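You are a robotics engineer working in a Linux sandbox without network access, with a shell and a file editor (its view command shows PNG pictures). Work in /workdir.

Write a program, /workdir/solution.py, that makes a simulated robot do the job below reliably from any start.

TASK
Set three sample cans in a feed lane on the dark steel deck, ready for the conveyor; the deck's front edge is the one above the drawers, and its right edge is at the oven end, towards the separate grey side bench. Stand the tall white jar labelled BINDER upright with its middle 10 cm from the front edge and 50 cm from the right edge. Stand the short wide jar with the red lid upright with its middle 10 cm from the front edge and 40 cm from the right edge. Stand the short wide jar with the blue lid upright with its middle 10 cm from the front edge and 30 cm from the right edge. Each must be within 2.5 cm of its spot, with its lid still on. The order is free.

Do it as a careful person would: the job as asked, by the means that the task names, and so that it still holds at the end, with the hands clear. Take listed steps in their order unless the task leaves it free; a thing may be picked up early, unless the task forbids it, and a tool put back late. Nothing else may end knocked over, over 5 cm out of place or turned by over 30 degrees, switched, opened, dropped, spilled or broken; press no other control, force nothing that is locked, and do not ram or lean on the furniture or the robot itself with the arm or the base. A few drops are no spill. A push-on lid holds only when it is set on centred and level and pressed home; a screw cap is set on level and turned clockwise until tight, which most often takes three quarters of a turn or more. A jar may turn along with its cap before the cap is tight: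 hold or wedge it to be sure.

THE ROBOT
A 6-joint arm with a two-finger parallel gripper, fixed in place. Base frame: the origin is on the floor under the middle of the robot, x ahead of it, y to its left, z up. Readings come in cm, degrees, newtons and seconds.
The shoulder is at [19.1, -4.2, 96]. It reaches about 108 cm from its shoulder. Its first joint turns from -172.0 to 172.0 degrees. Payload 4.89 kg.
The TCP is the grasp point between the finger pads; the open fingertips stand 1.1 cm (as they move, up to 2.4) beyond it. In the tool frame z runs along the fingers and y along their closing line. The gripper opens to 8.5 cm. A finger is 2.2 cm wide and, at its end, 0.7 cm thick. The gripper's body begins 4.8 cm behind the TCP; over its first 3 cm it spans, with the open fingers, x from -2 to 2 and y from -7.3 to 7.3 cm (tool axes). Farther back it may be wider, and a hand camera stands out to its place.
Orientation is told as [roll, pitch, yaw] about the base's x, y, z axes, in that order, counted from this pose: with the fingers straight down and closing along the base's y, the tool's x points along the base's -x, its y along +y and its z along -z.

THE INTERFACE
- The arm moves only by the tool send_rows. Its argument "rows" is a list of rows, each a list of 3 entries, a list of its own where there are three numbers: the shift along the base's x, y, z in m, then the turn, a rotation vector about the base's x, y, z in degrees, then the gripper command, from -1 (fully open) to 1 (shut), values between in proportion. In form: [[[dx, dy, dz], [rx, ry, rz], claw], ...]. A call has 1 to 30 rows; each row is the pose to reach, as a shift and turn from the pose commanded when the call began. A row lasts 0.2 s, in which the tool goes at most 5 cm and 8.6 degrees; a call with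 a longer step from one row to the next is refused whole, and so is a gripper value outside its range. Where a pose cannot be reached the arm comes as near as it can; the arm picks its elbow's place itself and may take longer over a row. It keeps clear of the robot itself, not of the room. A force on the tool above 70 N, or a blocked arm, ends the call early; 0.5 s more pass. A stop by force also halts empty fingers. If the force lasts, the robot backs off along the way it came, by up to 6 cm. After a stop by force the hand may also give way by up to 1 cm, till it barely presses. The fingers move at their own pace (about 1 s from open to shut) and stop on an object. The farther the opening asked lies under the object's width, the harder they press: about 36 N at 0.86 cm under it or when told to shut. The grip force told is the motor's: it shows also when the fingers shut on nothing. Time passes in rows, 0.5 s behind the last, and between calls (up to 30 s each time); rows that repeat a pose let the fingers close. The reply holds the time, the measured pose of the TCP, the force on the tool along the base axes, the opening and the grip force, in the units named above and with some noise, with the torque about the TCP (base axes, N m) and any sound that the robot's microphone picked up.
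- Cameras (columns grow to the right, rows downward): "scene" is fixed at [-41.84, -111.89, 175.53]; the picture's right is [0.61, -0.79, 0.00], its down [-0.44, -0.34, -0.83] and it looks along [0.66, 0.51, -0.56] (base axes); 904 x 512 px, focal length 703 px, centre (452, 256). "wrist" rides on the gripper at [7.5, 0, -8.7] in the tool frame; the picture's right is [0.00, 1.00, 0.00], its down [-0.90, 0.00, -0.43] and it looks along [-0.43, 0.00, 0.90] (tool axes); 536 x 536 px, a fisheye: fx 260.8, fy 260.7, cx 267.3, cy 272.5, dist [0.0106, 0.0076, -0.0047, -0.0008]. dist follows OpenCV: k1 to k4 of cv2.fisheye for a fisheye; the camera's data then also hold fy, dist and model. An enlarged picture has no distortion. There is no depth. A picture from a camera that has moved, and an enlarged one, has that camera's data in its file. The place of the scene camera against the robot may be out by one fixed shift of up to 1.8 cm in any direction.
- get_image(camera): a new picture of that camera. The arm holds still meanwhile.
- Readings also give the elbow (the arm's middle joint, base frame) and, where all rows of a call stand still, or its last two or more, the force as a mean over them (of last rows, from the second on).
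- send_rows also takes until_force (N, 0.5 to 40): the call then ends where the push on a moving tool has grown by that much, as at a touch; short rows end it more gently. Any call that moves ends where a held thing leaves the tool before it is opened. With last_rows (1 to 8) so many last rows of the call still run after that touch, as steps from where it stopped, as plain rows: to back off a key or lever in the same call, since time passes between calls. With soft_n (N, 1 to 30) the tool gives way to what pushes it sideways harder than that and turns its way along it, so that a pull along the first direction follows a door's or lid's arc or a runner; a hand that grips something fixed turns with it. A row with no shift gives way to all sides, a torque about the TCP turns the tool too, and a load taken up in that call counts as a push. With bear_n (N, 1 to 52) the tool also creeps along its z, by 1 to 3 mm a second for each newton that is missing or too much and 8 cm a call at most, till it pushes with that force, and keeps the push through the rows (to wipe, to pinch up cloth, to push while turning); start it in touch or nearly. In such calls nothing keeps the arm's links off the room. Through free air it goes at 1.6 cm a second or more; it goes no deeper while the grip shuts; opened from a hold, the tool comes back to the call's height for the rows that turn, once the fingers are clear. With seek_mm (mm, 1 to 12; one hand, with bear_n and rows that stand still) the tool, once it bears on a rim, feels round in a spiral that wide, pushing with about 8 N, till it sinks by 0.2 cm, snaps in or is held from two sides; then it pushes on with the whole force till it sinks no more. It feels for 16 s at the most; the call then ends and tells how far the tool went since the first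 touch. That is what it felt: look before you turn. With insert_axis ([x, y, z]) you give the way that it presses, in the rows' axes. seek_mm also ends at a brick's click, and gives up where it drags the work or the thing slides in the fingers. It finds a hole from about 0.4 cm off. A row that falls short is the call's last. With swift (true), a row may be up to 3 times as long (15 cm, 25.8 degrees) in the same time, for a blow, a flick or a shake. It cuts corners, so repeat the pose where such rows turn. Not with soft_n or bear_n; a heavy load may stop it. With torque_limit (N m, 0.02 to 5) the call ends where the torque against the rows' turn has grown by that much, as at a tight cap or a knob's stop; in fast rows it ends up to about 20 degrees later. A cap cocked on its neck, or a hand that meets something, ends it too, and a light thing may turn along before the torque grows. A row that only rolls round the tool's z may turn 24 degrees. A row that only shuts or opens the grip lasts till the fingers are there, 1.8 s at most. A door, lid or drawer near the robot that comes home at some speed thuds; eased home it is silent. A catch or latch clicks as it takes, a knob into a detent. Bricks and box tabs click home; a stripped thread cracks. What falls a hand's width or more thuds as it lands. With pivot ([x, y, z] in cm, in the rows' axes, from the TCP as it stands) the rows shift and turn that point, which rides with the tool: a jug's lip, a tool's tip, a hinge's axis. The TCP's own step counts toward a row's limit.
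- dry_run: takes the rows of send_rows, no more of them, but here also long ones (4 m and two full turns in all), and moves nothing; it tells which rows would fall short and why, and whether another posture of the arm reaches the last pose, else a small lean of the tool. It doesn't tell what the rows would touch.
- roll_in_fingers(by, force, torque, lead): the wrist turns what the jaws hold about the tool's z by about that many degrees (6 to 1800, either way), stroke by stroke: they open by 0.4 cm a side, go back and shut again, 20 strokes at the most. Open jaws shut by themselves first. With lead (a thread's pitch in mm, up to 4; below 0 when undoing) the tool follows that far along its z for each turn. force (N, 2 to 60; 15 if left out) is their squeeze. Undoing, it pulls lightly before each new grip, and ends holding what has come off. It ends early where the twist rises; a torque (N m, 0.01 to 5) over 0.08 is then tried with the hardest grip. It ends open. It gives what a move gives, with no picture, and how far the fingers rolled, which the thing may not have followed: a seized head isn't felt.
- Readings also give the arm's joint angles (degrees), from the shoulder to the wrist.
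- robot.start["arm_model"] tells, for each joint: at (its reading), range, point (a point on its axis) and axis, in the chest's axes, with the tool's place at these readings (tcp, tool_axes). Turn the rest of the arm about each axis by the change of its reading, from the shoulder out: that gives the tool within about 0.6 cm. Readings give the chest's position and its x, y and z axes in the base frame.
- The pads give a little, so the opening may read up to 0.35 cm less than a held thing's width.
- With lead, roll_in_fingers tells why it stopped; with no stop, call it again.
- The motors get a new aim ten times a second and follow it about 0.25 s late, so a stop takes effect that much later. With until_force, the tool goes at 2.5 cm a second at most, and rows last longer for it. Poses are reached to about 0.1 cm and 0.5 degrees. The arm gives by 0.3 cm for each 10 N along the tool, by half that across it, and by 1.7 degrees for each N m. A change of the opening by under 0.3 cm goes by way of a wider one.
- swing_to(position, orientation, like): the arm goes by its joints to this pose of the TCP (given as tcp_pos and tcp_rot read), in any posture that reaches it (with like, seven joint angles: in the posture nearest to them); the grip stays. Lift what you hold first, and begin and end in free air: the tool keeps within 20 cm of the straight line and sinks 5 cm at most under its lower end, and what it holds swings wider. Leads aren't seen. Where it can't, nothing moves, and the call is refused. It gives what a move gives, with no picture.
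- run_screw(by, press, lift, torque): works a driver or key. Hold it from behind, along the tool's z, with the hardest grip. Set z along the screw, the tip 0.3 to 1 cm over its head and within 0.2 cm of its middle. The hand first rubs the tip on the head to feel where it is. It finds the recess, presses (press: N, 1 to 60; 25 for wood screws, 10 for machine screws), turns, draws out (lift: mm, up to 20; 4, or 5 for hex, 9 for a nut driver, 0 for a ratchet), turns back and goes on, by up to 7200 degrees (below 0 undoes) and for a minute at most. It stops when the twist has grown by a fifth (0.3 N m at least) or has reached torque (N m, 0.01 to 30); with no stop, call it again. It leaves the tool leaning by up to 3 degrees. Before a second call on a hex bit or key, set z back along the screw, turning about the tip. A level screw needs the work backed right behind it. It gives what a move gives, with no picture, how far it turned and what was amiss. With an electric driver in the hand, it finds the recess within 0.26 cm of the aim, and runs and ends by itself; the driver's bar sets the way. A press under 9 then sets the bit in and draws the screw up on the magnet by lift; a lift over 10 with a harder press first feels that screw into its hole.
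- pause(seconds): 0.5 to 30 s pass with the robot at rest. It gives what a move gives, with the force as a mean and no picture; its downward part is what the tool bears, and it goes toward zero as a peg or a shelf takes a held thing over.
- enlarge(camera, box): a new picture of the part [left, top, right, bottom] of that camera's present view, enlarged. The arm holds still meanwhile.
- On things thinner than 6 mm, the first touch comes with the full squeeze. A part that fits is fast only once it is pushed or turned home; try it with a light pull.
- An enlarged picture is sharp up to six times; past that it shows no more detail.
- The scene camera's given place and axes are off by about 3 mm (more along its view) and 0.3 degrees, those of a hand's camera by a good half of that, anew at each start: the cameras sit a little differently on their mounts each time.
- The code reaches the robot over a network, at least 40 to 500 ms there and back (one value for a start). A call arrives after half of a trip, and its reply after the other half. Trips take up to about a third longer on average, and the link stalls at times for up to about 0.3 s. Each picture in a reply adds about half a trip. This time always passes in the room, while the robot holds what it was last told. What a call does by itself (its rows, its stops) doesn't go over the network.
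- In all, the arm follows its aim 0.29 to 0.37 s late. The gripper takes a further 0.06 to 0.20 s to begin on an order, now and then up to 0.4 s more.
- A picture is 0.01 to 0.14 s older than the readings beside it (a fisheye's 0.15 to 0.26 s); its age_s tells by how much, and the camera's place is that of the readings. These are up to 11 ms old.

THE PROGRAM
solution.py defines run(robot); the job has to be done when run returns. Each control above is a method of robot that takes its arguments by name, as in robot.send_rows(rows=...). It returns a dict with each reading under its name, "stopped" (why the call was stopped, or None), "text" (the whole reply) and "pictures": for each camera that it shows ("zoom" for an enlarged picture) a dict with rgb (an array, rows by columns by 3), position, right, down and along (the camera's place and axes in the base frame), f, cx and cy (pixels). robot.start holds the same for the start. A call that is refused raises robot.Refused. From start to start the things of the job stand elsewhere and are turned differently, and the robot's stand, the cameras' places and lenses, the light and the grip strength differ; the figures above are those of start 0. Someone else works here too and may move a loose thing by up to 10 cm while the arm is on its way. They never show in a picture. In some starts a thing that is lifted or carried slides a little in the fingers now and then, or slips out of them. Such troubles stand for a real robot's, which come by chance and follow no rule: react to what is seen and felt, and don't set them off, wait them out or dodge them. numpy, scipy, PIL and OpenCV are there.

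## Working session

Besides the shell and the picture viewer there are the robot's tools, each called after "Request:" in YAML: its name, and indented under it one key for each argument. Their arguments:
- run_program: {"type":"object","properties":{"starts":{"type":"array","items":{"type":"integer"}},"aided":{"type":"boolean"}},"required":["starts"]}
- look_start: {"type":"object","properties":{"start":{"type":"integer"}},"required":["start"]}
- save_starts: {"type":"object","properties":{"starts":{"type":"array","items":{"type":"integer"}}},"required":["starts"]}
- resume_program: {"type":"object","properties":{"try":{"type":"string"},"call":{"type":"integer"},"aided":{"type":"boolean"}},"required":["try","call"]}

Start 0 reads:
clock: 0.0
tcp_pos: [4.04, -50.25, 108.5]
tcp_rot: [0.0, 0.0, 0.0]
wrist_force: [0.1, 0.3, -0.2]
moment: [-0.01, -0.02, -0.06]
gripper_width: 8.53
gripper_force: 0.1
joint angles: [-107.7, -0.4, 0.0, 98.9, 98.5, 90.0, -107.7]
elbow: [6.73, 0.24, 138.5]
chest position: [-0.01, -0.0, 96.0]
chest axes: [[1.0, 0.0, 0.0], [0.0, 1.0, 0.0], [0.0, 0.0, 1.0]]
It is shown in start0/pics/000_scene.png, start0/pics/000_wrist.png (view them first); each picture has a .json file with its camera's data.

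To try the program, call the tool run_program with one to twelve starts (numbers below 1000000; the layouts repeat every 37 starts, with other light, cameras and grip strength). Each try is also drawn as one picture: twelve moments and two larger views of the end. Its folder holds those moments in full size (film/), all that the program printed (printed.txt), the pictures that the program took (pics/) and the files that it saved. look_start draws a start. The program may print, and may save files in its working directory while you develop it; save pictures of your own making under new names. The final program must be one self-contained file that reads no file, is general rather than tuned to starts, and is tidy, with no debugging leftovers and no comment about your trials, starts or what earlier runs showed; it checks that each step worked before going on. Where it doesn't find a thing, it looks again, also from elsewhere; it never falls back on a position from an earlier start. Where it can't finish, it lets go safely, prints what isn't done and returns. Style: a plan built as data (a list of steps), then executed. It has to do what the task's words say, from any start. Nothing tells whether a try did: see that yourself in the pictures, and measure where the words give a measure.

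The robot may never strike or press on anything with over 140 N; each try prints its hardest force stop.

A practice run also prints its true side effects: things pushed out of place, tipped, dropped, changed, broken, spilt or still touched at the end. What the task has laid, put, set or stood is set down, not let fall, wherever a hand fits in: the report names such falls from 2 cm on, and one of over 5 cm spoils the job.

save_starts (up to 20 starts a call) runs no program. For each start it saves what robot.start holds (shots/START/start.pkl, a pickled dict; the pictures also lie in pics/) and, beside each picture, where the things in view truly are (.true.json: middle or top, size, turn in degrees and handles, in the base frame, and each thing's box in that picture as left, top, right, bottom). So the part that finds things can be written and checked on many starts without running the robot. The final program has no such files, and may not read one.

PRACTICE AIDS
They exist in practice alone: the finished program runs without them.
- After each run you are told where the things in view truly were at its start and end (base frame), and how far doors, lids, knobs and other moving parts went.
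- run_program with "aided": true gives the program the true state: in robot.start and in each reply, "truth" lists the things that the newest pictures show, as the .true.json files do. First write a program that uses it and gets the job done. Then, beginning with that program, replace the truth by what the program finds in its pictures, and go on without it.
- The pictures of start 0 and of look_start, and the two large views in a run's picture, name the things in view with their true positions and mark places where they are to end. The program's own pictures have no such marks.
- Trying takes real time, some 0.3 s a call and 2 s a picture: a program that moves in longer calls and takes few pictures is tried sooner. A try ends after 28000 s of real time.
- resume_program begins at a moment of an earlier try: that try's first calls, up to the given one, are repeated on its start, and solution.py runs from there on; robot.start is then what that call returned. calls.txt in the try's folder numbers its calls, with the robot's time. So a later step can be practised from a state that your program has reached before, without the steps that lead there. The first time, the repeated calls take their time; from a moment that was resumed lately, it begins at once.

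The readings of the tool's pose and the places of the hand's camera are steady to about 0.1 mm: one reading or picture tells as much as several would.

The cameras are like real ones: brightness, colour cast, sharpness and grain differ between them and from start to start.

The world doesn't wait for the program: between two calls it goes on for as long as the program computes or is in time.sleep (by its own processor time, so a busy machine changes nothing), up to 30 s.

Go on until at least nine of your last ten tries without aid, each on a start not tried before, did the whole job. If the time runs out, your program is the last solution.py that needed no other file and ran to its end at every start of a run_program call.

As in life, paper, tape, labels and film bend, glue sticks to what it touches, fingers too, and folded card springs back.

```bash
cd /workdir; ls -laR . | head -50; cat start0/pics/*.json; nproc; free -g; python3 -c "import cv2, numpy, scipy; print(cv2.__version__, numpy.__version__, scipy.__version__)"
```

```text
.:
total 16
drwxr-xr-x  4 agent agent 4096 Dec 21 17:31 .
drwxr-xr-x 22 root  root  4096 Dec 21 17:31 ..
drwxr-xr-x  2 agent agent 4096 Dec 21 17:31 pics
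drwxr-xr-x  3 agent agent 4096 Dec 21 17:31 start0

./pics:
total 8
drwxr-xr-x 2 agent agent 4096 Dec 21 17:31 .
drwxr-xr-x 4 agent agent 4096 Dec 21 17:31 ..

./start0:
total 12
drwxr-xr-x 3 agent agent 4096 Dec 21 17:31 .
drwxr-xr-x 4 agent agent 4096 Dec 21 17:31 ..
drwxr-xr-x 2 agent agent 4096 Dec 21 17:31 pics

./start0/pics:
total 972
drwxr-xr-x 2 agent agent   4096 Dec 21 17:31 .
drwxr-xr-x 3 agent agent   4096 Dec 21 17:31 ..
-rw-r--r-- 1 agent agent    198 Jan  1  1970 000_scene.json
-rw-r--r-- 1 agent agent 643810 Jan  1  1970 000_scene.png
-rw-r--r-- 1 agent agent    268 Jan  1  1970 000_wrist.json
-rw-r--r-- 1 agent agent 328144 Jan  1  1970 000_wrist.png
{"position": [-41.84, -111.89, 175.53], "right": [0.6106, -0.7919, 0.0], "down": [-0.4407, -0.3398, -0.8309], "along": [0.658, 0.5074, -0.5565], "f": 703.4, "cx": 452.0, "cy": 256.0, "age_s": 0.034}{"position": [-3.43, -50.2, 117.29], "right": [-0.0005, 1.0, -0.0], "down": [0.9026, 0.0004, 0.4305], "along": [0.4305, 0.0002, -0.9026], "f": 260.8, "cx": 267.3, "cy": 272.5, "fy": 260.7, "dist": [0.0106, 0.0076, -0.0047, -0.0008], "model": "fisheye", "age_s": 0.243}2
               total        used        free      shared  buff/cache   available
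Mem:               3           0           3           0           0           3
Swap:              0           0           0
4.12.0 2.3.5 1.16.1
```

View /workdir/start0/pics/000_scene.png

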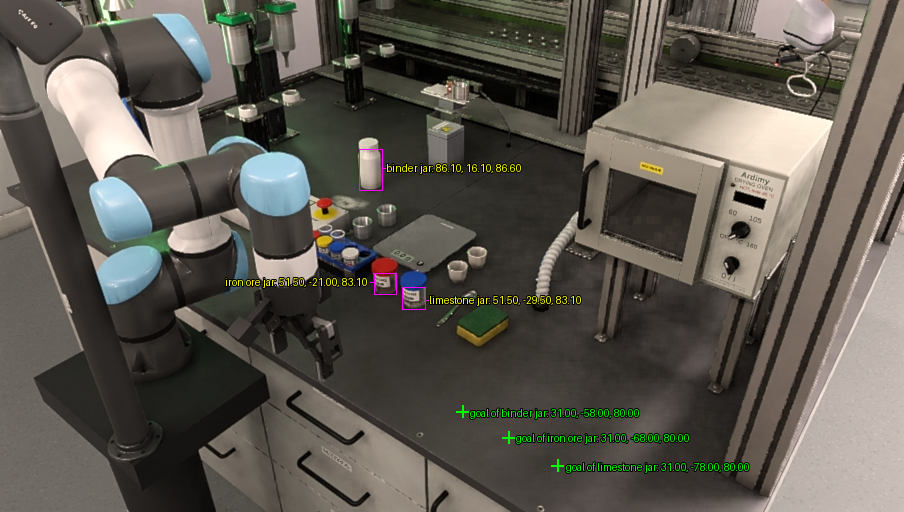

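View /workdir/start0/pics/000_wrist.png

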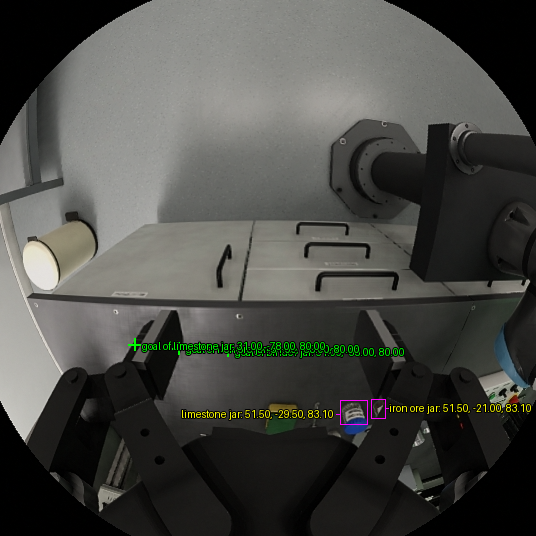

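Request:
save_starts:
  starts: [0,1,2,3,4,5,6,7,8,9,10,11,12,13,14,15,16,17,18,19]

```text
shots/0: start.pkl, pics/000_scene.true.json, pics/000_wrist.true.json
shots/1: start.pkl, pics/000_scene.true.json, pics/000_wrist.true.json
shots/2: start.pkl, pics/000_scene.true.json, pics/000_wrist.true.json
shots/3: start.pkl, pics/000_scene.true.json, pics/000_wrist.true.json
shots/4: start.pkl, pics/000_scene.true.json, pics/000_wrist.true.json
shots/5: start.pkl, pics/000_scene.true.json, pics/000_wrist.true.json
shots/6: start.pkl, pics/000_scene.true.json, pics/000_wrist.true.json
shots/7: start.pkl, pics/000_scene.true.json, pics/000_wrist.true.json
shots/8: start.pkl, pics/000_scene.true.json, pics/000_wrist.true.json
shots/9: start.pkl, pics/000_scene.true.json, pics/000_wrist.true.json
shots/10: start.pkl, pics/000_scene.true.json, pics/000_wrist.true.json
shots/11: start.pkl, pics/000_scene.true.json, pics/000_wrist.true.json
shots/12: start.pkl, pics/000_scene.true.json, pics/000_wrist.true.json
shots/13: start.pkl, pics/000_scene.true.json, pics/000_wrist.true.json
shots/14: start.pkl, pics/000_scene.true.json, pics/000_wrist.true.json
shots/15: start.pkl, pics/000_scene.true.json, pics/000_wrist.true.json
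shots/16: start.pkl, pics/000_scene.true.json, pics/000_wrist.true.json
shots/17: start.pkl, pics/000_scene.true.json, pics/000_wrist.true.json
shots/18: start.pkl, pics/000_scene.true.json, pics/000_wrist.true.json
shots/19: start.pkl, pics/000_scene.true.json, pics/000_wrist.true.json
```

```bash
cd /workdir; ls -R shots/0 shots/1; cat shots/0/pics/000_scene.true.json; echo; cat shots/0/pics/000_wrist.true.json; echo; python3 -c "
import pickle
d=pickle.load(open('shots/0/start.pkl','rb'))
for k,v in d.items():
    if k=='pictures':
        for c,p in v.items(): print(c,{a:(b if a!='rgb' else b.shape) for a,b in p.items()})
    else: print(k,repr(v))
"
```

```text
shots/0:
pics
start.pkl

shots/0/pics:
000_scene.json
000_scene.png
000_scene.true.json
000_wrist.json
000_wrist.png
000_wrist.true.json

shots/1:
pics
start.pkl

shots/1/pics:
000_scene.json
000_scene.png
000_scene.true.json
000_wrist.json
000_wrist.png
000_wrist.true.json
{"time_s": 0.0, "things": [{"name": "binder jar", "centre": [86.1, 16.1, 86.6], "size": [6.0, 5.8, 13.1], "yaw": 119.0, "tilt": 0, "foot_top_z": [80.0, 93.1], "box": [359, 149, 382, 190]}, {"name": "front deck strip", "top": [34.0, -25.0, 80.0], "size": [120.0, 25.0], "yaw": -90.0}, {"name": "iron ore jar", "centre": [51.5, -21.0, 83.1], "size": [5.0, 4.8, 6.2], "yaw": -90.0, "tilt": 0, "foot_top_z": [80.0, 86.2], "box": [374, 273, 396, 294]}, {"name": "limestone jar", "centre": [51.5, -29.5, 83.1], "size": [5.0, 4.8, 6.2], "yaw": -90.0, "tilt": 0, "foot_top_z": [80.0, 86.2], "box": [402, 287, 425, 309]}]}
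{"time_s": 0.0, "things": [{"name": "binder jar", "centre": [86.1, 16.1, 86.6], "size": [6.0, 5.8, 13.1], "yaw": 119.0, "tilt": 0, "foot_top_z": [80.0, 93.1]}, {"name": "front deck strip", "top": [34.0, -25.0, 80.0], "size": [120.0, 25.0], "yaw": -90.0}, {"name": "iron ore jar", "centre": [51.5, -21.0, 83.1], "size": [5.0, 4.8, 6.2], "yaw": -90.0, "tilt": 0, "foot_top_z": [80.0, 86.2], "box": [371, 399, 385, 418]}, {"name": "limestone jar", "centre": [51.5, -29.5, 83.1], "size": [5.0, 4.8, 6.2], "yaw": -90.0, "tilt": 0, "foot_top_z": [80.0, 86.2], "box": [340, 400, 367, 424]}]}
stopped None
text 'clock: 0.0\ntcp_pos: [4.04, -50.25, 108.5]\ntcp_rot: [0.0, 0.0, 0.0]\nwrist_force: [0.1, 0.3, -0.2]\nmoment: [-0.01, -0.02, -0.06]\ngripper_width: 8.53\ngripper_force: 0.1\njoint angles: [-107.7, -0.4, 0.0, 98.9, 98.5, 90.0, -107.7]\nelbow: [6.73, 0.24, 138.5]\nchest position: [-0.01, -0.0, 96.0]\nchest axes: [[1.0, 0.0, 0.0], [0.0, 1.0, 0.0], [0.0, 0.0, 1.0]]'
clock 0.0
tcp_pos [4.04, -50.25, 108.5]
tcp_rot [0.0, 0.0, 0.0]
wrist_force [0.1, 0.3, -0.2]
moment [-0.01, -0.02, -0.06]
gripper_width 8.53
gripper_force 0.1
joint angles [-107.7, -0.4, 0.0, 98.9, 98.5, 90.0, -107.7]
elbow [6.73, 0.24, 138.5]
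chest position [-0.01, -0.0, 96.0]
chest axes [[1.0, 0.0, 0.0], [0.0, 1.0, 0.0], [0.0, 0.0, 1.0]]
scene {'position': array([ -41.84, -111.89,  175.53]), 'right': array([ 0.6106, -0.7919,  0.    ]), 'down': array([-0.4407, -0.3398, -0.8309]), 'along': array([ 0.658 ,  0.5074, -0.5565]), 'f': 703.4, 'cx': 452.0, 'cy': 256.0, 'age_s': 0.034, 'rgb': (512, 904, 3)}
wrist {'position': array([ -3.43, -50.2 , 117.29]), 'right': array([-5.e-04,  1.e+00, -0.e+00]), 'down': array([9.026e-01, 4.000e-04, 4.305e-01]), 'along': array([ 4.305e-01,  2.000e-04, -9.026e-01]), 'f': 260.8, 'cx': 267.3, 'cy': 272.5, 'fy': 260.7, 'dist': array([ 0.0106,  0.0076, -0.0047, -0.0008]), 'model': 'fisheye', 'age_s': 0.243, 'rgb': (536, 536, 3)}
arm_model {'at': [-107.71, -0.38, 0.0, 98.88, 98.49, 90.0, -107.7], 'range': [[-170.0, 170.0], [-95.0, 112.0], [0.0, 0.0], [2.0, 164.0], [-66.0, 273.0], [-170.0, 170.0], [-175.0, 175.0]], 'point': [[6.0, 0.0, 0.0], [19.15, -4.2, 0.0], [19.15, -4.2, 0.0], [6.75, 0.06, 42.5], [-5.04, -36.88, 36.71], [7.06, -40.74, 36.71], [4.02, -50.26, 26.71]], 'axis': [[0.0, 0.0, 1.0], [0.9526, -0.3041, 0.0], [0.0, 0.0, 0.0], [0.9526, -0.3041, 0.0], [-0.9526, 0.3041, 0.0], [0.3041, 0.9526, 0.0], [0.0, 0.0, -1.0]], 'slides': [False, False, False, False, False, False, False], 'tcp': [4.02, -50.26, 12.51], 'tool_axes': [[-1.0, 0.0, 0.0], [0.0, 1.0, 0.0], [0.0, 0.0, -1.0]]}
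```

Request:
save_starts:
  starts: [20,21,22,23,24,25,26,27,28,29,30,31,32,33,34,35,36]

```text
shots/20: start.pkl, pics/000_scene.true.json, pics/000_wrist.true.json
shots/21: start.pkl, pics/000_scene.true.json, pics/000_wrist.true.json
shots/22: start.pkl, pics/000_scene.true.json, pics/000_wrist.true.json
shots/23: start.pkl, pics/000_scene.true.json, pics/000_wrist.true.json
shots/24: start.pkl, pics/000_scene.true.json, pics/000_wrist.true.json
shots/25: start.pkl, pics/000_scene.true.json, pics/000_wrist.true.json
shots/26: start.pkl, pics/000_scene.true.json, pics/000_wrist.true.json
shots/27: start.pkl, pics/000_scene.true.json, pics/000_wrist.true.json
shots/28: start.pkl, pics/000_scene.true.json, pics/000_wrist.true.json
shots/29: start.pkl, pics/000_scene.true.json, pics/000_wrist.true.json
shots/30: start.pkl, pics/000_scene.true.json, pics/000_wrist.true.json
shots/31: start.pkl, pics/000_scene.true.json, pics/000_wrist.true.json
shots/32: start.pkl, pics/000_scene.true.json, pics/000_wrist.true.json
shots/33: start.pkl, pics/000_scene.true.json, pics/000_wrist.true.json
shots/34: start.pkl, pics/000_scene.true.json, pics/000_wrist.true.json
shots/35: start.pkl, pics/000_scene.true.json, pics/000_wrist.true.json
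shots/36: start.pkl, pics/000_scene.true.json, pics/000_wrist.true.json
```

```bash
cd /workdir; python3 -c "
import pickle,json,glob,os
for s in range(37):
    if not os.path.exists(f'shots/{s}'): continue
    d=pickle.load(open(f'shots/{s}/start.pkl','rb'))
    t=json.load(open(f'shots/{s}/pics/000_scene.true.json'))['things']
    p=d['pictures']['scene']
    print(s,'tcp',d['tcp_pos'],d['tcp_rot'],'cam',p['position'],p['f'],p['rgb'].shape,'chest',d['chest position'])
    for x in t: print('    ',x['name'],x.get('centre',x.get('top')),x['size'],x['yaw'],x.get('box'))
"
```

```text
0 tcp [4.04, -50.25, 108.5] [0.0, 0.0, 0.0] cam [ -41.84 -111.89  175.53] 703.4 (512, 904, 3) chest [-0.01, -0.0, 96.0]
     binder jar [86.1, 16.1, 86.6] [6.0, 5.8, 13.1] 119.0 [359, 149, 382, 190]
     front deck strip [34.0, -25.0, 80.0] [120.0, 25.0] -90.0 None
     iron ore jar [51.5, -21.0, 83.1] [5.0, 4.8, 6.2] -90.0 [374, 273, 396, 294]
     limestone jar [51.5, -29.5, 83.1] [5.0, 4.8, 6.2] -90.0 [402, 287, 425, 309]
1 tcp [45.4, -23.45, 111.45] [-0.1, 0.1, 0.0] cam [  39.35 -119.15  170.04] 424.7 (512, 904, 3) chest [-0.01, -0.01, 95.99]
     binder jar [107.5, 30.9, 86.6] [6.0, 5.8, 13.1] 84.0 [597, 111, 619, 141]
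     front deck strip [34.0, -30.0, 80.0] [120.0, 25.0] -90.0 None
     iron ore jar [51.5, -25.6, 83.1] [5.0, 4.8, 6.2] -90.0 [469, 229, 486, 241]
     limestone jar [51.5, -34.1, 83.1] [5.0, 4.8, 6.2] -90.0 [472, 250, 489, 264]
     jar lid [51.5, -25.6, 85.9] [5.6, 5.6, 1.3] -90.0 [469, 217, 488, 232]
     vial cap [50.1, -16.4, 86.5] [3.7, 3.6, 0.8] -90.0 [465, 199, 477, 208]
     vial cap [50.1, -12.2, 86.5] [3.7, 3.6, 0.8] -90.0 [464, 190, 476, 199]
     jar lid [51.5, -34.1, 85.9] [5.6, 5.6, 1.3] -90.0 [471, 236, 491, 253]
     rejected sample vial [50.1, -16.4, 83.5] [3.2, 3.1, 6.2] -90.0 None
     vial cap [50.1, -8.0, 86.5] [3.7, 3.6, 0.8] -90.0 [463, 183, 475, 191]
     dosed sample vial [50.1, -12.2, 83.5] [3.2, 3.1, 6.2] -90.0 None
     vial cap [50.1, -3.8, 86.5] [3.7, 3.6, 0.8] -90.0 [463, 175, 474, 183]
     sample vial [50.1, -8.0, 83.5] [3.2, 3.1, 6.2] -90.0 None
     small vial rack [52.2, -10.1, 82.1] [17.4, 8.6, 4.3] -90.0 [461, 180, 492, 224]
     blank vial [54.3, -8.0, 83.5] [3.2, 3.1, 6.2] -90.0 [477, 183, 487, 202]Traceback (most recent call last):
  File "<string>", line 9, in <module>
    for x in t: print('    ',x['name'],x.get('centre',x.get('top')),x['size'],x['yaw'],x.get('box'))
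                                                                    ~^^^^^^^^
KeyError: 'size'
```

```bash
cd /workdir; python3 -c "
import pickle,json,glob,os
names=set()
for s in range(37):
    d=pickle.load(open(f'shots/{s}/start.pkl','rb'))
    t=json.load(open(f'shots/{s}/pics/000_scene.true.json'))['things']
    p=d['pictures']['scene']
    print(s,'tcp',d['tcp_pos'],d['tcp_rot'],'cam',p['position'],p['f'],'ch',d['chest position'][2], d['arm_model']['point'][0])
    o=[]
    for x in t:
        names.add(x['name'])
        if x['name'] in('binder jar','iron ore jar','limestone jar','front deck strip'): o.append(f\"{x['name'][:4]} {x.get('centre',x.get('top'))} {x['yaw']} {'' if x.get('box') else 'nobox'}\")
    print('     ',' | '.join(o))
print(names)
"
```

```text
0 tcp [4.04, -50.25, 108.5] [0.0, 0.0, 0.0] cam [ -41.84 -111.89  175.53] 703.4 ch 96.0 [6.0, 0.0, 0.0]
      bind [86.1, 16.1, 86.6] 119.0  | fron [34.0, -25.0, 80.0] -90.0 nobox | iron [51.5, -21.0, 83.1] -90.0  | lime [51.5, -29.5, 83.1] -90.0 
1 tcp [45.4, -23.45, 111.45] [-0.1, 0.1, 0.0] cam [  39.35 -119.15  170.04] 424.7 ch 95.99 [6.0, 0.0, 0.0]
      bind [107.5, 30.9, 86.6] 84.0  | fron [34.0, -30.0, 80.0] -90.0 nobox | iron [51.5, -25.6, 83.1] -90.0  | lime [51.5, -34.1, 83.1] -90.0 
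2 tcp [49.78, -17.2, 104.73] [0.0, 0.0, 0.0] cam [  17.74 -118.4   150.35] 505.2 ch 96.0 [6.0, 0.0, 0.0]
      bind [96.3, -4.5, 86.6] 141.0  | fron [34.0, -25.0, 80.0] -90.0 nobox | iron [51.5, -28.4, 83.1] -90.0  | lime [51.5, -36.9, 83.1] -90.0 
3 tcp [56.28, -10.78, 111.6] [0.0, 0.0, 0.0] cam [   5.38 -109.78  223.83] 479.1 ch 96.01 [6.0, 0.0, 0.0]
      bind [108.0, 26.0, 86.6] -32.0  | fron [34.0, -40.0, 80.0] -90.0 nobox | iron [51.5, -35.8, 83.1] -90.0  | lime [51.5, -44.3, 83.1] -90.0 
4 tcp [51.16, -24.75, 108.34] [-0.1, 0.0, 0.0] cam [  38.82 -126.69  151.35] 471.4 ch 96.01 [6.0, 0.0, 0.0]
      bind [101.2, 10.2, 86.6] 177.0  | fron [39.0, -30.0, 80.0] -90.0 nobox | iron [56.5, -25.3, 83.1] -90.0  | lime [56.5, -33.8, 83.1] -90.0 
5 tcp [13.32, -60.32, 110.81] [0.0, 0.0, 0.0] cam [ -22.35 -155.06  221.63] 703.4 ch 96.0 [6.0, 0.0, 0.0]
      bind [95.1, 3.7, 86.6] 95.0  | fron [34.0, -35.0, 80.0] -90.0 nobox | iron [51.5, -31.3, 83.1] -90.0  | lime [51.5, -39.8, 83.1] -90.0 
6 tcp [16.33, -53.63, 111.32] [-0.1, 0.0, -0.1] cam [  -6.96 -119.2   194.14] 572.5 ch 96.0 [6.0, 0.0, 0.0]
      bind [89.4, 25.0, 86.6] -121.0  | fron [34.0, -25.0, 80.0] -90.0 nobox | iron [51.5, -28.3, 83.1] -90.0  | lime [51.5, -36.8, 83.1] -90.0 
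7 tcp [15.27, -48.61, 113.57] [0.0, 0.0, 0.0] cam [  -3.9  -111.13  157.54] 488.4 ch 95.98 [6.0, 0.0, 0.0]
      bind [104.9, 25.7, 86.6] -1.0  | fron [39.0, -35.0, 80.0] -90.0 nobox | iron [56.5, -30.5, 83.1] -90.0  | lime [56.5, -39.0, 83.1] -90.0 
8 tcp [44.53, -19.79, 112.29] [-0.1, 0.0, 0.0] cam [  37.57 -118.96  211.12] 507.5 ch 96.0 [6.0, 0.0, 0.0]
      bind [86.5, 23.8, 86.6] -83.0  | fron [34.0, -30.0, 80.0] -90.0 nobox | iron [51.5, -25.9, 83.1] -90.0  | lime [51.5, -34.4, 83.1] -90.0 
9 tcp [30.85, -37.46, 107.61] [0.0, 0.0, 0.0] cam [-21.02 -82.93 164.38] 554.8 ch 96.0 [6.0, 0.0, 0.0]
      bind [112.3, -8.5, 86.6] -179.0  | fron [34.0, -30.0, 80.0] -90.0 nobox | iron [51.5, -33.2, 83.1] -90.0  | lime [51.5, -41.7, 83.1] -90.0 
10 tcp [27.67, -42.37, 110.78] [0.0, 0.0, 0.0] cam [   2.02 -105.78  210.64] 540.0 ch 95.99 [6.0, 0.0, 0.0]
      bind [91.4, 20.9, 86.6] -16.0  | fron [34.0, -25.0, 80.0] -90.0 nobox | iron [51.5, -21.1, 83.1] -90.0  | lime [51.5, -29.6, 83.1] -90.0 
11 tcp [53.55, -16.71, 114.43] [0.0, -0.1, -0.1] cam [ 11.09 -83.95 184.4 ] 423.7 ch 96.01 [6.0, 0.0, 0.0]
      bind [85.3, 13.2, 86.6] 127.0  | fron [34.0, -25.0, 80.0] -90.0 nobox | iron [51.5, -25.8, 83.1] -90.0  | lime [51.5, -34.3, 83.1] -90.0 
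12 tcp [27.9, -34.73, 104.34] [0.0, 0.0, 0.0] cam [-11.53 -87.19 180.53] 444.6 ch 96.0 [6.0, 0.0, 0.0]
      bind [111.3, 11.2, 86.6] -46.0  | fron [34.0, -40.0, 80.0] -90.0 nobox | iron [51.5, -36.4, 83.1] -90.0  | lime [51.5, -44.9, 83.1] -90.0 
13 tcp [42.29, -18.61, 110.51] [-0.1, 0.0, 0.0] cam [   0.92 -118.47  200.15] 540.0 ch 96.02 [6.0, 0.0, 0.0]
      bind [91.9, 31.7, 86.6] 37.0  | fron [34.0, -25.0, 80.0] -90.0 nobox | iron [51.5, -21.6, 83.1] -90.0  | lime [51.5, -30.1, 83.1] -90.0 
14 tcp [26.02, -38.19, 111.76] [0.0, 0.0, 0.0] cam [   7.76 -153.49  173.94] 654.0 ch 95.99 [6.0, 0.0, 0.0]
      bind [99.2, -3.4, 86.6] 113.0  | fron [34.0, -35.0, 80.0] -90.0 nobox | iron [51.5, -38.3, 83.1] -90.0  | lime [51.5, -46.8, 83.1] -90.0 
15 tcp [45.45, -34.96, 113.7] [0.0, 0.0, 0.0] cam [ 50.79 -96.85 184.82] 441.7 ch 96.01 [6.0, 0.0, 0.0]
      bind [106.6, 6.3, 86.6] 29.0  | fron [39.0, -25.0, 80.0] -90.0 nobox | iron [56.5, -21.3, 83.1] -90.0  | lime [56.5, -29.8, 83.1] -90.0 
16 tcp [30.17, -41.57, 104.68] [0.0, 0.0, 0.0] cam [   2.93 -133.65  190.13] 549.4 ch 95.99 [6.0, 0.0, 0.0]
      bind [92.9, 32.1, 86.6] 120.0  | fron [34.0, -30.0, 80.0] -90.0 nobox | iron [51.5, -27.4, 83.1] -90.0  | lime [51.5, -35.9, 83.1] -90.0 
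17 tcp [18.45, -57.18, 104.12] [0.0, 0.0, 0.0] cam [  13.82 -103.58  175.1 ] 417.3 ch 96.01 [6.0, 0.0, 0.0]
      bind [99.6, 20.6, 86.6] -51.0  | fron [34.0, -30.0, 80.0] -90.0 nobox | iron [51.5, -26.9, 83.1] -90.0  | lime [51.5, -35.4, 83.1] -90.0 
18 tcp [55.94, 3.7, 109.2] [0.0, -0.1, 0.0] cam [   9.61 -117.1   156.25] 462.9 ch 95.98 [6.0, 0.0, 0.0]
      bind [108.9, 10.5, 86.6] 167.0  | fron [34.0, -30.0, 80.0] -90.0 nobox | iron [51.5, -27.0, 83.1] -90.0  | lime [51.5, -35.5, 83.1] -90.0 
19 tcp [16.55, -50.25, 105.49] [0.0, 0.0, 0.0] cam [-10.42 -72.11 184.71] 425.3 ch 95.99 [6.0, 0.0, 0.0]
      bind [105.3, 22.4, 86.6] -27.0  | fron [34.0, -30.0, 80.0] -90.0 nobox | lime [51.5, -34.2, 83.1] -90.0 
20 tcp [18.55, -49.5, 109.03] [-0.1, 0.0, 0.0] cam [ -3.88 -98.23 169.11] 478.1 ch 96.0 [6.0, 0.0, 0.0]
      bind [90.3, 2.7, 86.6] -173.0  | fron [34.0, -30.0, 80.0] -90.0 nobox | iron [51.5, -25.7, 83.1] -90.0  | lime [51.5, -34.2, 83.1] -90.0 
21 tcp [16.52, -48.85, 107.1] [0.0, 0.0, 0.0] cam [  15.25 -112.99  160.18] 442.3 ch 96.01 [6.0, 0.0, 0.0]
      bind [101.5, 29.5, 86.6] 169.0  | fron [34.0, -25.0, 80.0] -90.0 nobox | iron [51.5, -28.3, 83.1] -90.0  | lime [51.5, -36.8, 83.1] -90.0 
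22 tcp [22.9, -52.83, 109.81] [0.0, 0.0, 0.0] cam [   1.42 -114.2   153.85] 486.6 ch 96.0 [6.0, 0.0, 0.0]
      bind [89.9, 9.0, 86.6] 81.0  | fron [34.0, -30.0, 80.0] -90.0 nobox | iron [51.5, -30.7, 83.1] -90.0  | lime [51.5, -39.2, 83.1] -90.0 
23 tcp [16.29, -49.75, 114.35] [-0.1, 0.0, 0.0] cam [ -41.06 -110.26  177.27] 703.4 ch 95.99 [6.0, 0.0, 0.0]
      bind [107.9, 19.5, 86.6] -98.0  | fron [39.0, -30.0, 80.0] -90.0 nobox | iron [56.5, -33.6, 83.1] -90.0  | lime [56.5, -42.1, 83.1] -90.0 
24 tcp [40.06, -31.86, 113.78] [0.0, 0.0, 0.0] cam [ -21.82 -137.71  174.45] 681.8 ch 96.0 [6.0, 0.0, 0.0]
      bind [104.5, -9.7, 86.6] 104.0  | fron [34.0, -35.0, 80.0] -90.0 nobox | iron [51.5, -38.5, 83.1] -90.0  | lime [51.5, -47.0, 83.1] -90.0 
25 tcp [22.17, -57.26, 105.59] [0.0, 0.0, 0.0] cam [  11.2  -117.47  161.73] 444.7 ch 96.0 [6.0, 0.0, 0.0]
      bind [107.9, 18.0, 86.6] 165.0  | fron [39.0, -35.0, 80.0] -90.0 nobox | iron [56.5, -30.8, 83.1] -90.0  | lime [56.5, -39.3, 83.1] -90.0 
26 tcp [42.4, -31.17, 106.13] [0.0, 0.0, 0.0] cam [  10.38 -139.15  186.76] 562.1 ch 96.0 [6.0, 0.0, 0.0]
      bind [93.5, 27.2, 86.6] 30.0  | fron [34.0, -30.0, 80.0] -90.0 nobox | iron [51.5, -26.3, 83.1] -90.0  | lime [51.5, -34.8, 83.1] -90.0 
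27 tcp [39.24, -20.5, 109.48] [0.0, 0.0, 0.0] cam [   9.31 -143.69  183.61] 564.6 ch 96.01 [6.0, 0.0, 0.0]
      bind [104.1, 37.6, 86.6] -123.0  | fron [34.0, -30.0, 80.0] -90.0 nobox | iron [51.5, -29.0, 83.1] -90.0  | lime [51.5, -37.5, 83.1] -90.0 
28 tcp [46.56, -21.15, 105.18] [-0.1, 0.0, 0.0] cam [ 11.69 -84.58 187.88] 455.3 ch 95.99 [6.0, 0.0, 0.0]
      bind [98.8, -11.6, 86.6] 114.0  | fron [34.0, -30.0, 80.0] -90.0 nobox | iron [51.5, -33.5, 83.1] -90.0  | lime [51.5, -42.0, 83.1] -90.0 
29 tcp [11.63, -59.29, 109.95] [0.0, 0.0, 0.0] cam [  42.89 -119.59  156.59] 453.1 ch 96.0 [6.0, 0.0, 0.0]
      bind [101.9, 21.4, 86.6] -97.0  | fron [39.0, -25.0, 80.0] -90.0 nobox | iron [56.5, -21.8, 83.1] -90.0  | lime [56.5, -30.3, 83.1] -90.0 
30 tcp [-0.86, -56.07, 110.82] [-0.1, 0.0, -0.1] cam [  39.84 -124.73  174.56] 415.1 ch 96.0 [6.0, 0.0, 0.0]
      bind [110.6, 14.0, 86.6] 46.0  | fron [34.0, -40.0, 80.0] -90.0 nobox | iron [51.5, -37.0, 83.1] -90.0  | lime [51.5, -45.5, 83.1] -90.0 
31 tcp [56.04, 1.03, 105.64] [0.0, 0.0, 0.0] cam [  18.44 -100.26  179.82] 403.7 ch 96.0 [6.0, 0.0, 0.0]
      bind [104.8, 11.3, 86.6] -157.0  | fron [34.0, -30.0, 80.0] -90.0 nobox | iron [51.5, -26.4, 83.1] -90.0  | lime [51.5, -34.9, 83.1] -90.0 
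32 tcp [53.73, -35.25, 105.81] [0.0, 0.0, 0.0] cam [  4.58 -93.98 173.56] 454.1 ch 96.01 [6.0, 0.0, 0.0]
      bind [95.9, 3.8, 86.6] 173.0  | fron [34.0, -25.0, 80.0] -90.0 nobox | iron [51.5, -20.5, 83.1] -90.0  | lime [51.5, -29.0, 83.1] -90.0 
33 tcp [42.72, -19.33, 107.74] [-0.1, 0.1, 0.0] cam [  29.84 -108.23  173.52] 406.3 ch 96.0 [6.0, 0.0, 0.0]
      bind [93.1, 17.5, 86.6] 108.0  | fron [34.0, -30.0, 80.0] -90.0 nobox | iron [51.5, -33.2, 83.1] -90.0  | lime [51.5, -41.7, 83.1] -90.0 
34 tcp [55.88, -4.52, 111.23] [0.0, 0.0, 0.0] cam [  21.18 -104.34  177.57] 400.8 ch 95.99 [6.0, 0.0, 0.0]
      bind [101.5, 17.3, 86.6] -44.0  | fron [34.0, -30.0, 80.0] -90.0 nobox | iron [51.5, -33.6, 83.1] -90.0  | lime [51.5, -42.1, 83.1] -90.0 
35 tcp [9.46, -45.57, 108.42] [0.0, 0.0, 0.0] cam [-12.08 -94.4  167.67] 490.5 ch 95.99 [6.0, 0.0, 0.0]
      bind [107.8, 16.3, 86.6] 93.0  | fron [39.0, -35.0, 80.0] -90.0 nobox | iron [56.5, -30.7, 83.1] -90.0  | lime [56.5, -39.2, 83.1] -90.0 
36 tcp [43.99, -12.58, 108.89] [0.0, 0.0, 0.0] cam [-21.72 -90.48 151.79] 562.1 ch 95.98 [6.0, 0.0, 0.0]
      bind [106.8, -2.3, 86.6] 35.0  | fron [34.0, -25.0, 80.0] -90.0 nobox | iron [51.5, -20.5, 83.1] -90.0  | lime [51.5, -29.0, 83.1] -90.0 
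{'limestone jar', 'bench scale', 'oven door', 'sponge', 'grams dial', 'vial cap', 'front mixer button', 'blank vial', 'bench scale tare button', 'cup drawer', 'jar lid', 'dosed sample vial', 'rejected sample vial', 'sample spoon', 'sample vial', 'iron ore jar', 'front deck strip', 'rear mixer button', 'binder jar', 'small vial rack', 'dose button', 'emergency stop button', 'porcelain crucible'}
```

```bash
cd /workdir; mkdir -p dev; cat > dev/mont.py <<'E'
import sys,cv2,numpy as np
def mont(files,out,cols=2,scale=1.0,labels=None):
    ims=[cv2.imread(f) if isinstance(f,str) else f for f in files]
    ims=[cv2.resize(i,None,fx=scale,fy=scale,interpolation=cv2.INTER_AREA if scale<1 else cv2.INTER_CUBIC) for i in ims]
    h=max(i.shape[0] for i in ims);w=max(i.shape[1] for i in ims)
    rows=(len(ims)+cols-1)//cols
    M=np.zeros((rows*h,cols*w,3),np.uint8)
    for k,i in enumerate(ims):
        r,c=divmod(k,cols);M[r*h:r*h+i.shape[0],c*w:c*w+i.shape[1]]=i
        if labels: cv2.putText(M,str(labels[k]),(c*w+5,r*h+22),0,0.7,(0,255,255),2)
    cv2.imwrite(out,M)
E
cd dev; python3 -c "
from mont import mont
for k in range(5):
    ss=[s for s in range(1+k*8,min(37,9+k*8))]
    mont([f'../shots/{s}/pics/000_scene.png' for s in ss],f'm{k}.png',2,0.9,ss)
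"
```

```text
(no output)
```

View /workdir/dev/m0.png

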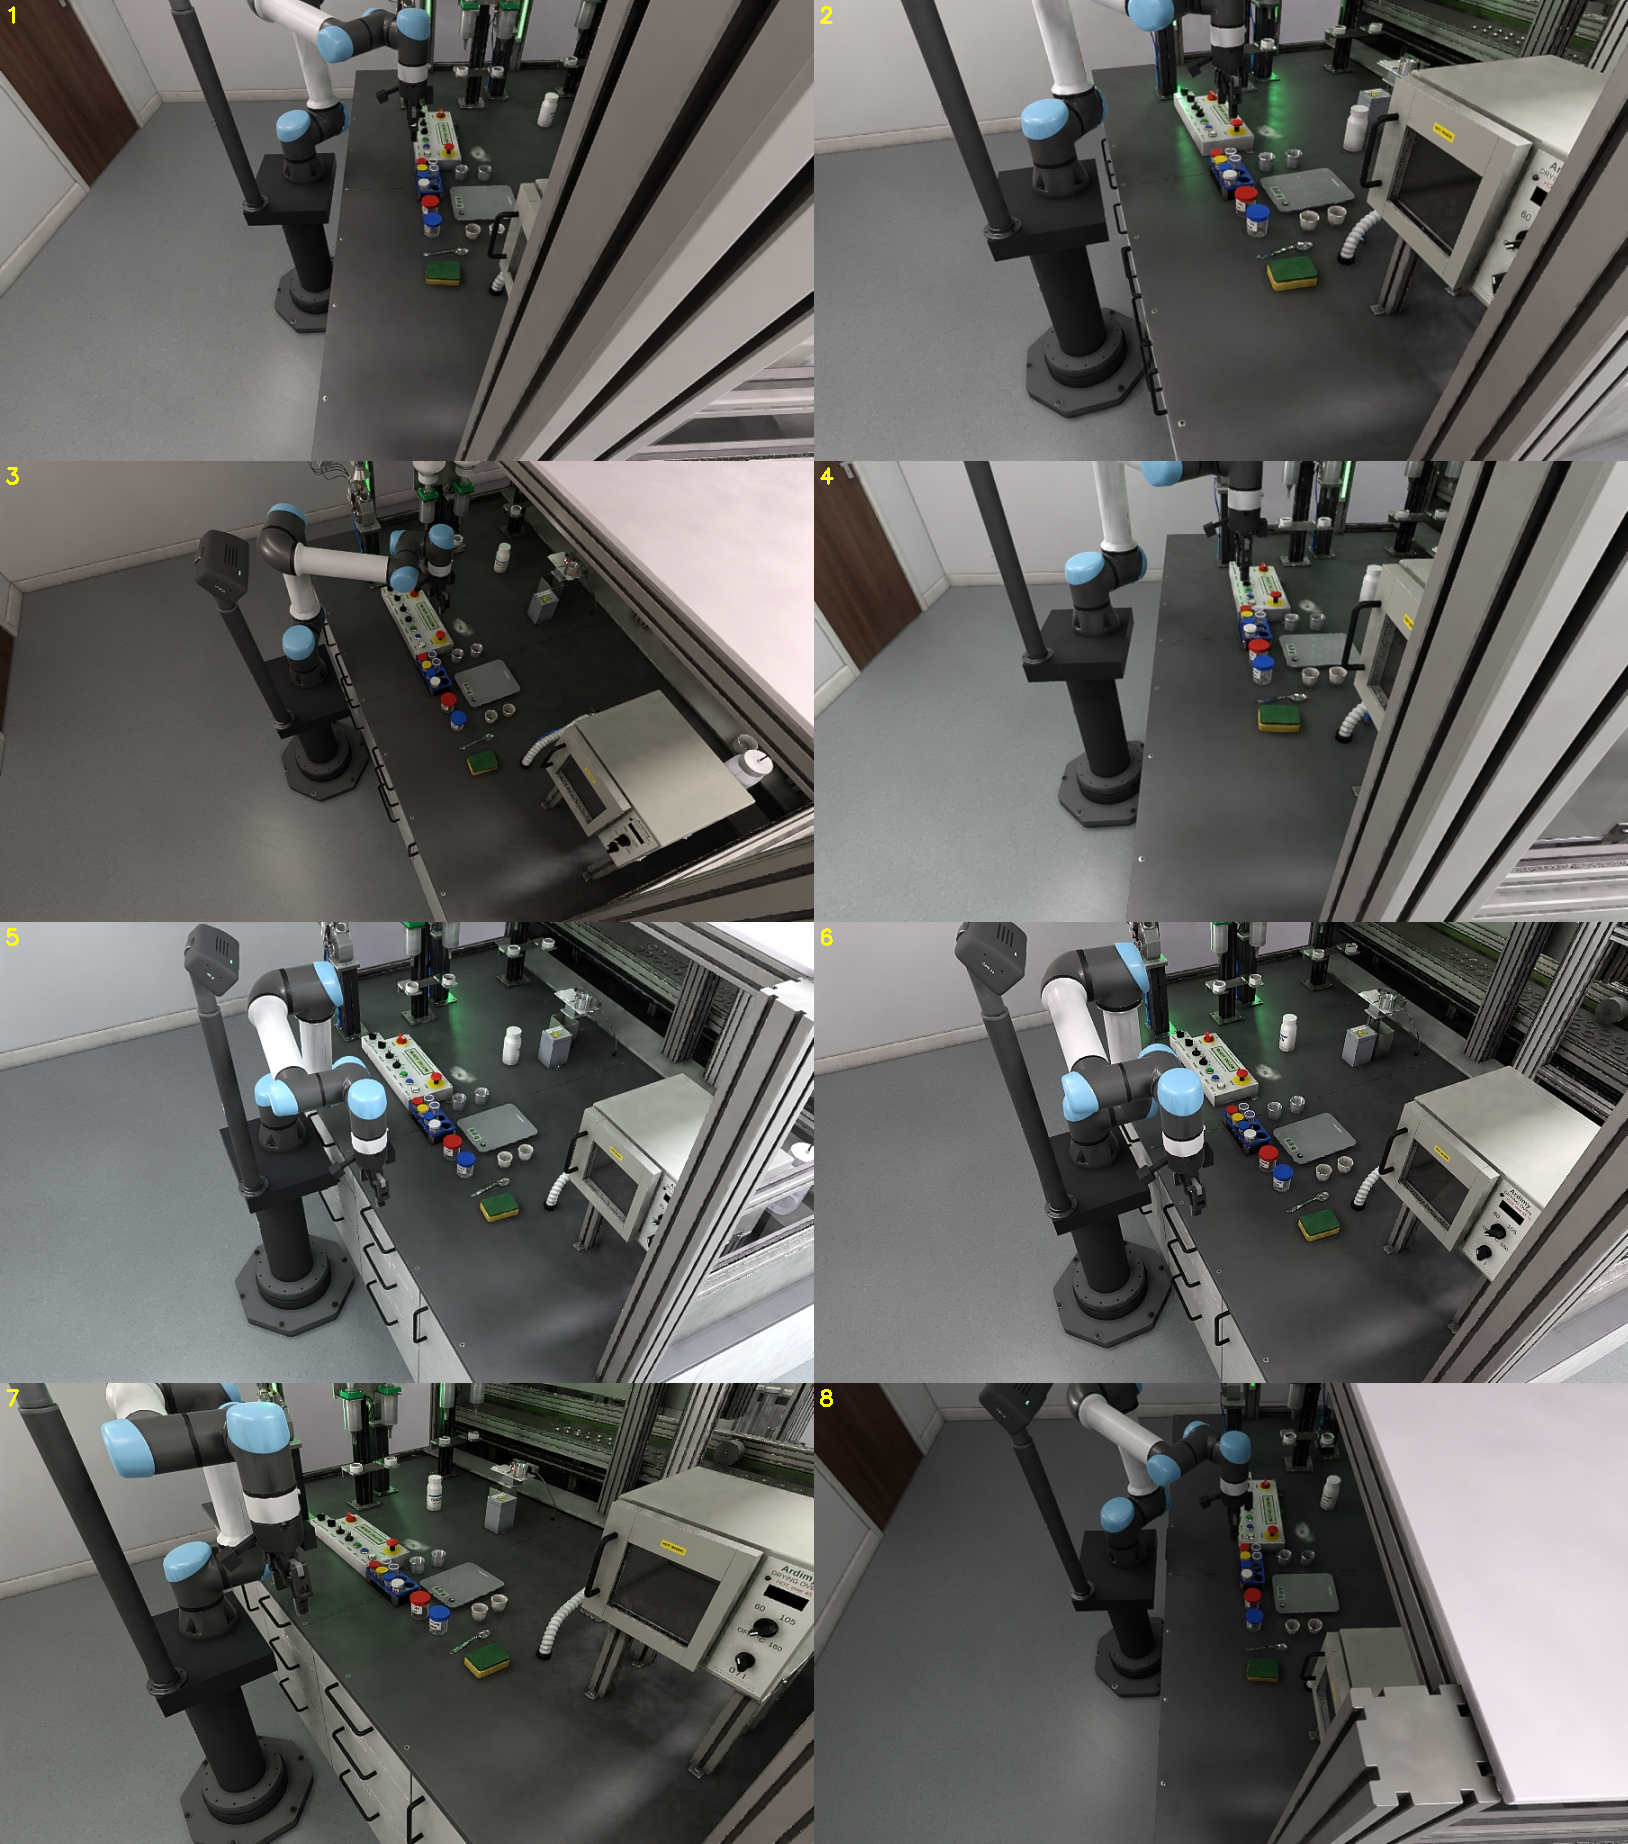

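View /workdir/dev/m1.png

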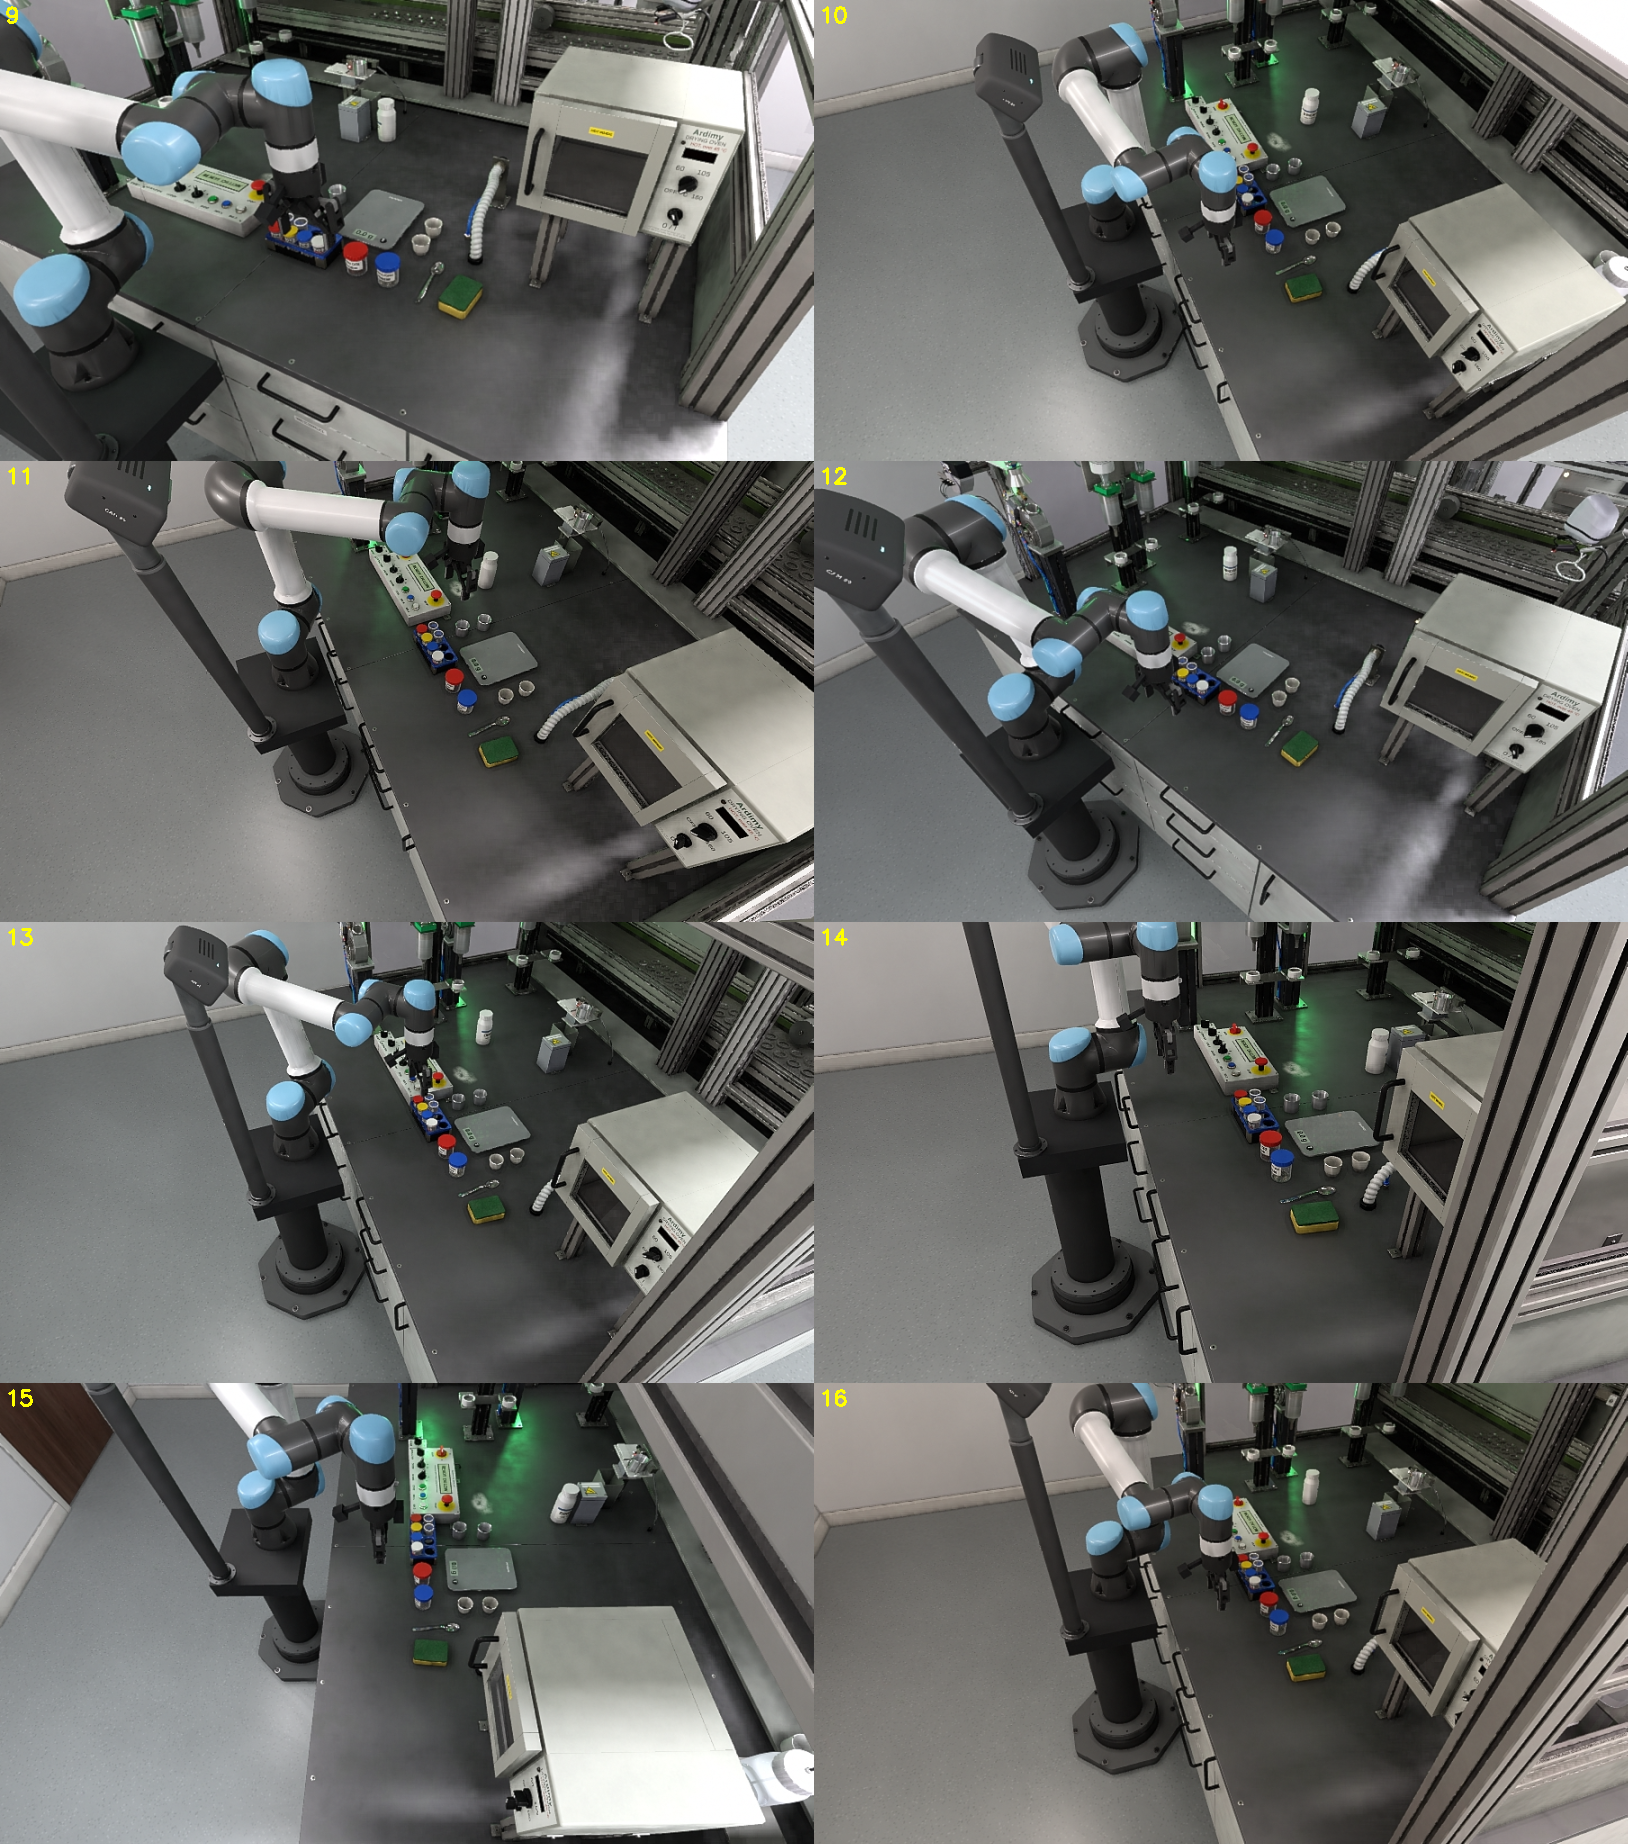

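Request:
look_start:
  start: 9

```text
clock: 0.0
tcp_pos: [30.85, -37.46, 107.61]
tcp_rot: [0.0, 0.0, 0.0]
wrist_force: [0.4, -0.2, 0.5]
moment: [0.0, 0.02, 0.04]
gripper_width: 8.54
gripper_force: 0.1
joint angles: [-73.8, -7.8, 0.0, 107.0, 99.2, 90.0, -73.8]
elbow: [5.11, 5.68, 138.05]
chest position: [0.0, -0.0, 96.0]
chest axes: [[1.0, 0.0, 0.0], [0.0, 1.0, 0.0], [0.0, 0.0, 1.0]]
pictures: runs/003_start9/pics/000_scene.png, runs/003_start9/pics/000_wrist.png
```

Request:
look_start:
  start: 7

```text
clock: 0.0
tcp_pos: [15.27, -48.61, 113.57]
tcp_rot: [0.0, 0.0, 0.0]
wrist_force: [0.6, -0.7, 0.1]
moment: [-0.01, 0.0, -0.01]
gripper_width: 8.53
gripper_force: 0.1
joint angles: [-94.9, -2.1, 0.0, 93.1, 91.0, 90.0, -94.9]
elbow: [6.55, 1.65, 138.49]
chest position: [0.0, 0.02, 95.98]
chest axes: [[1.0, 0.0, 0.0], [0.0, 1.0, 0.0], [0.0, 0.0, 1.0]]
pictures: runs/004_start7/pics/000_scene.png, runs/004_start7/pics/000_wrist.png
```

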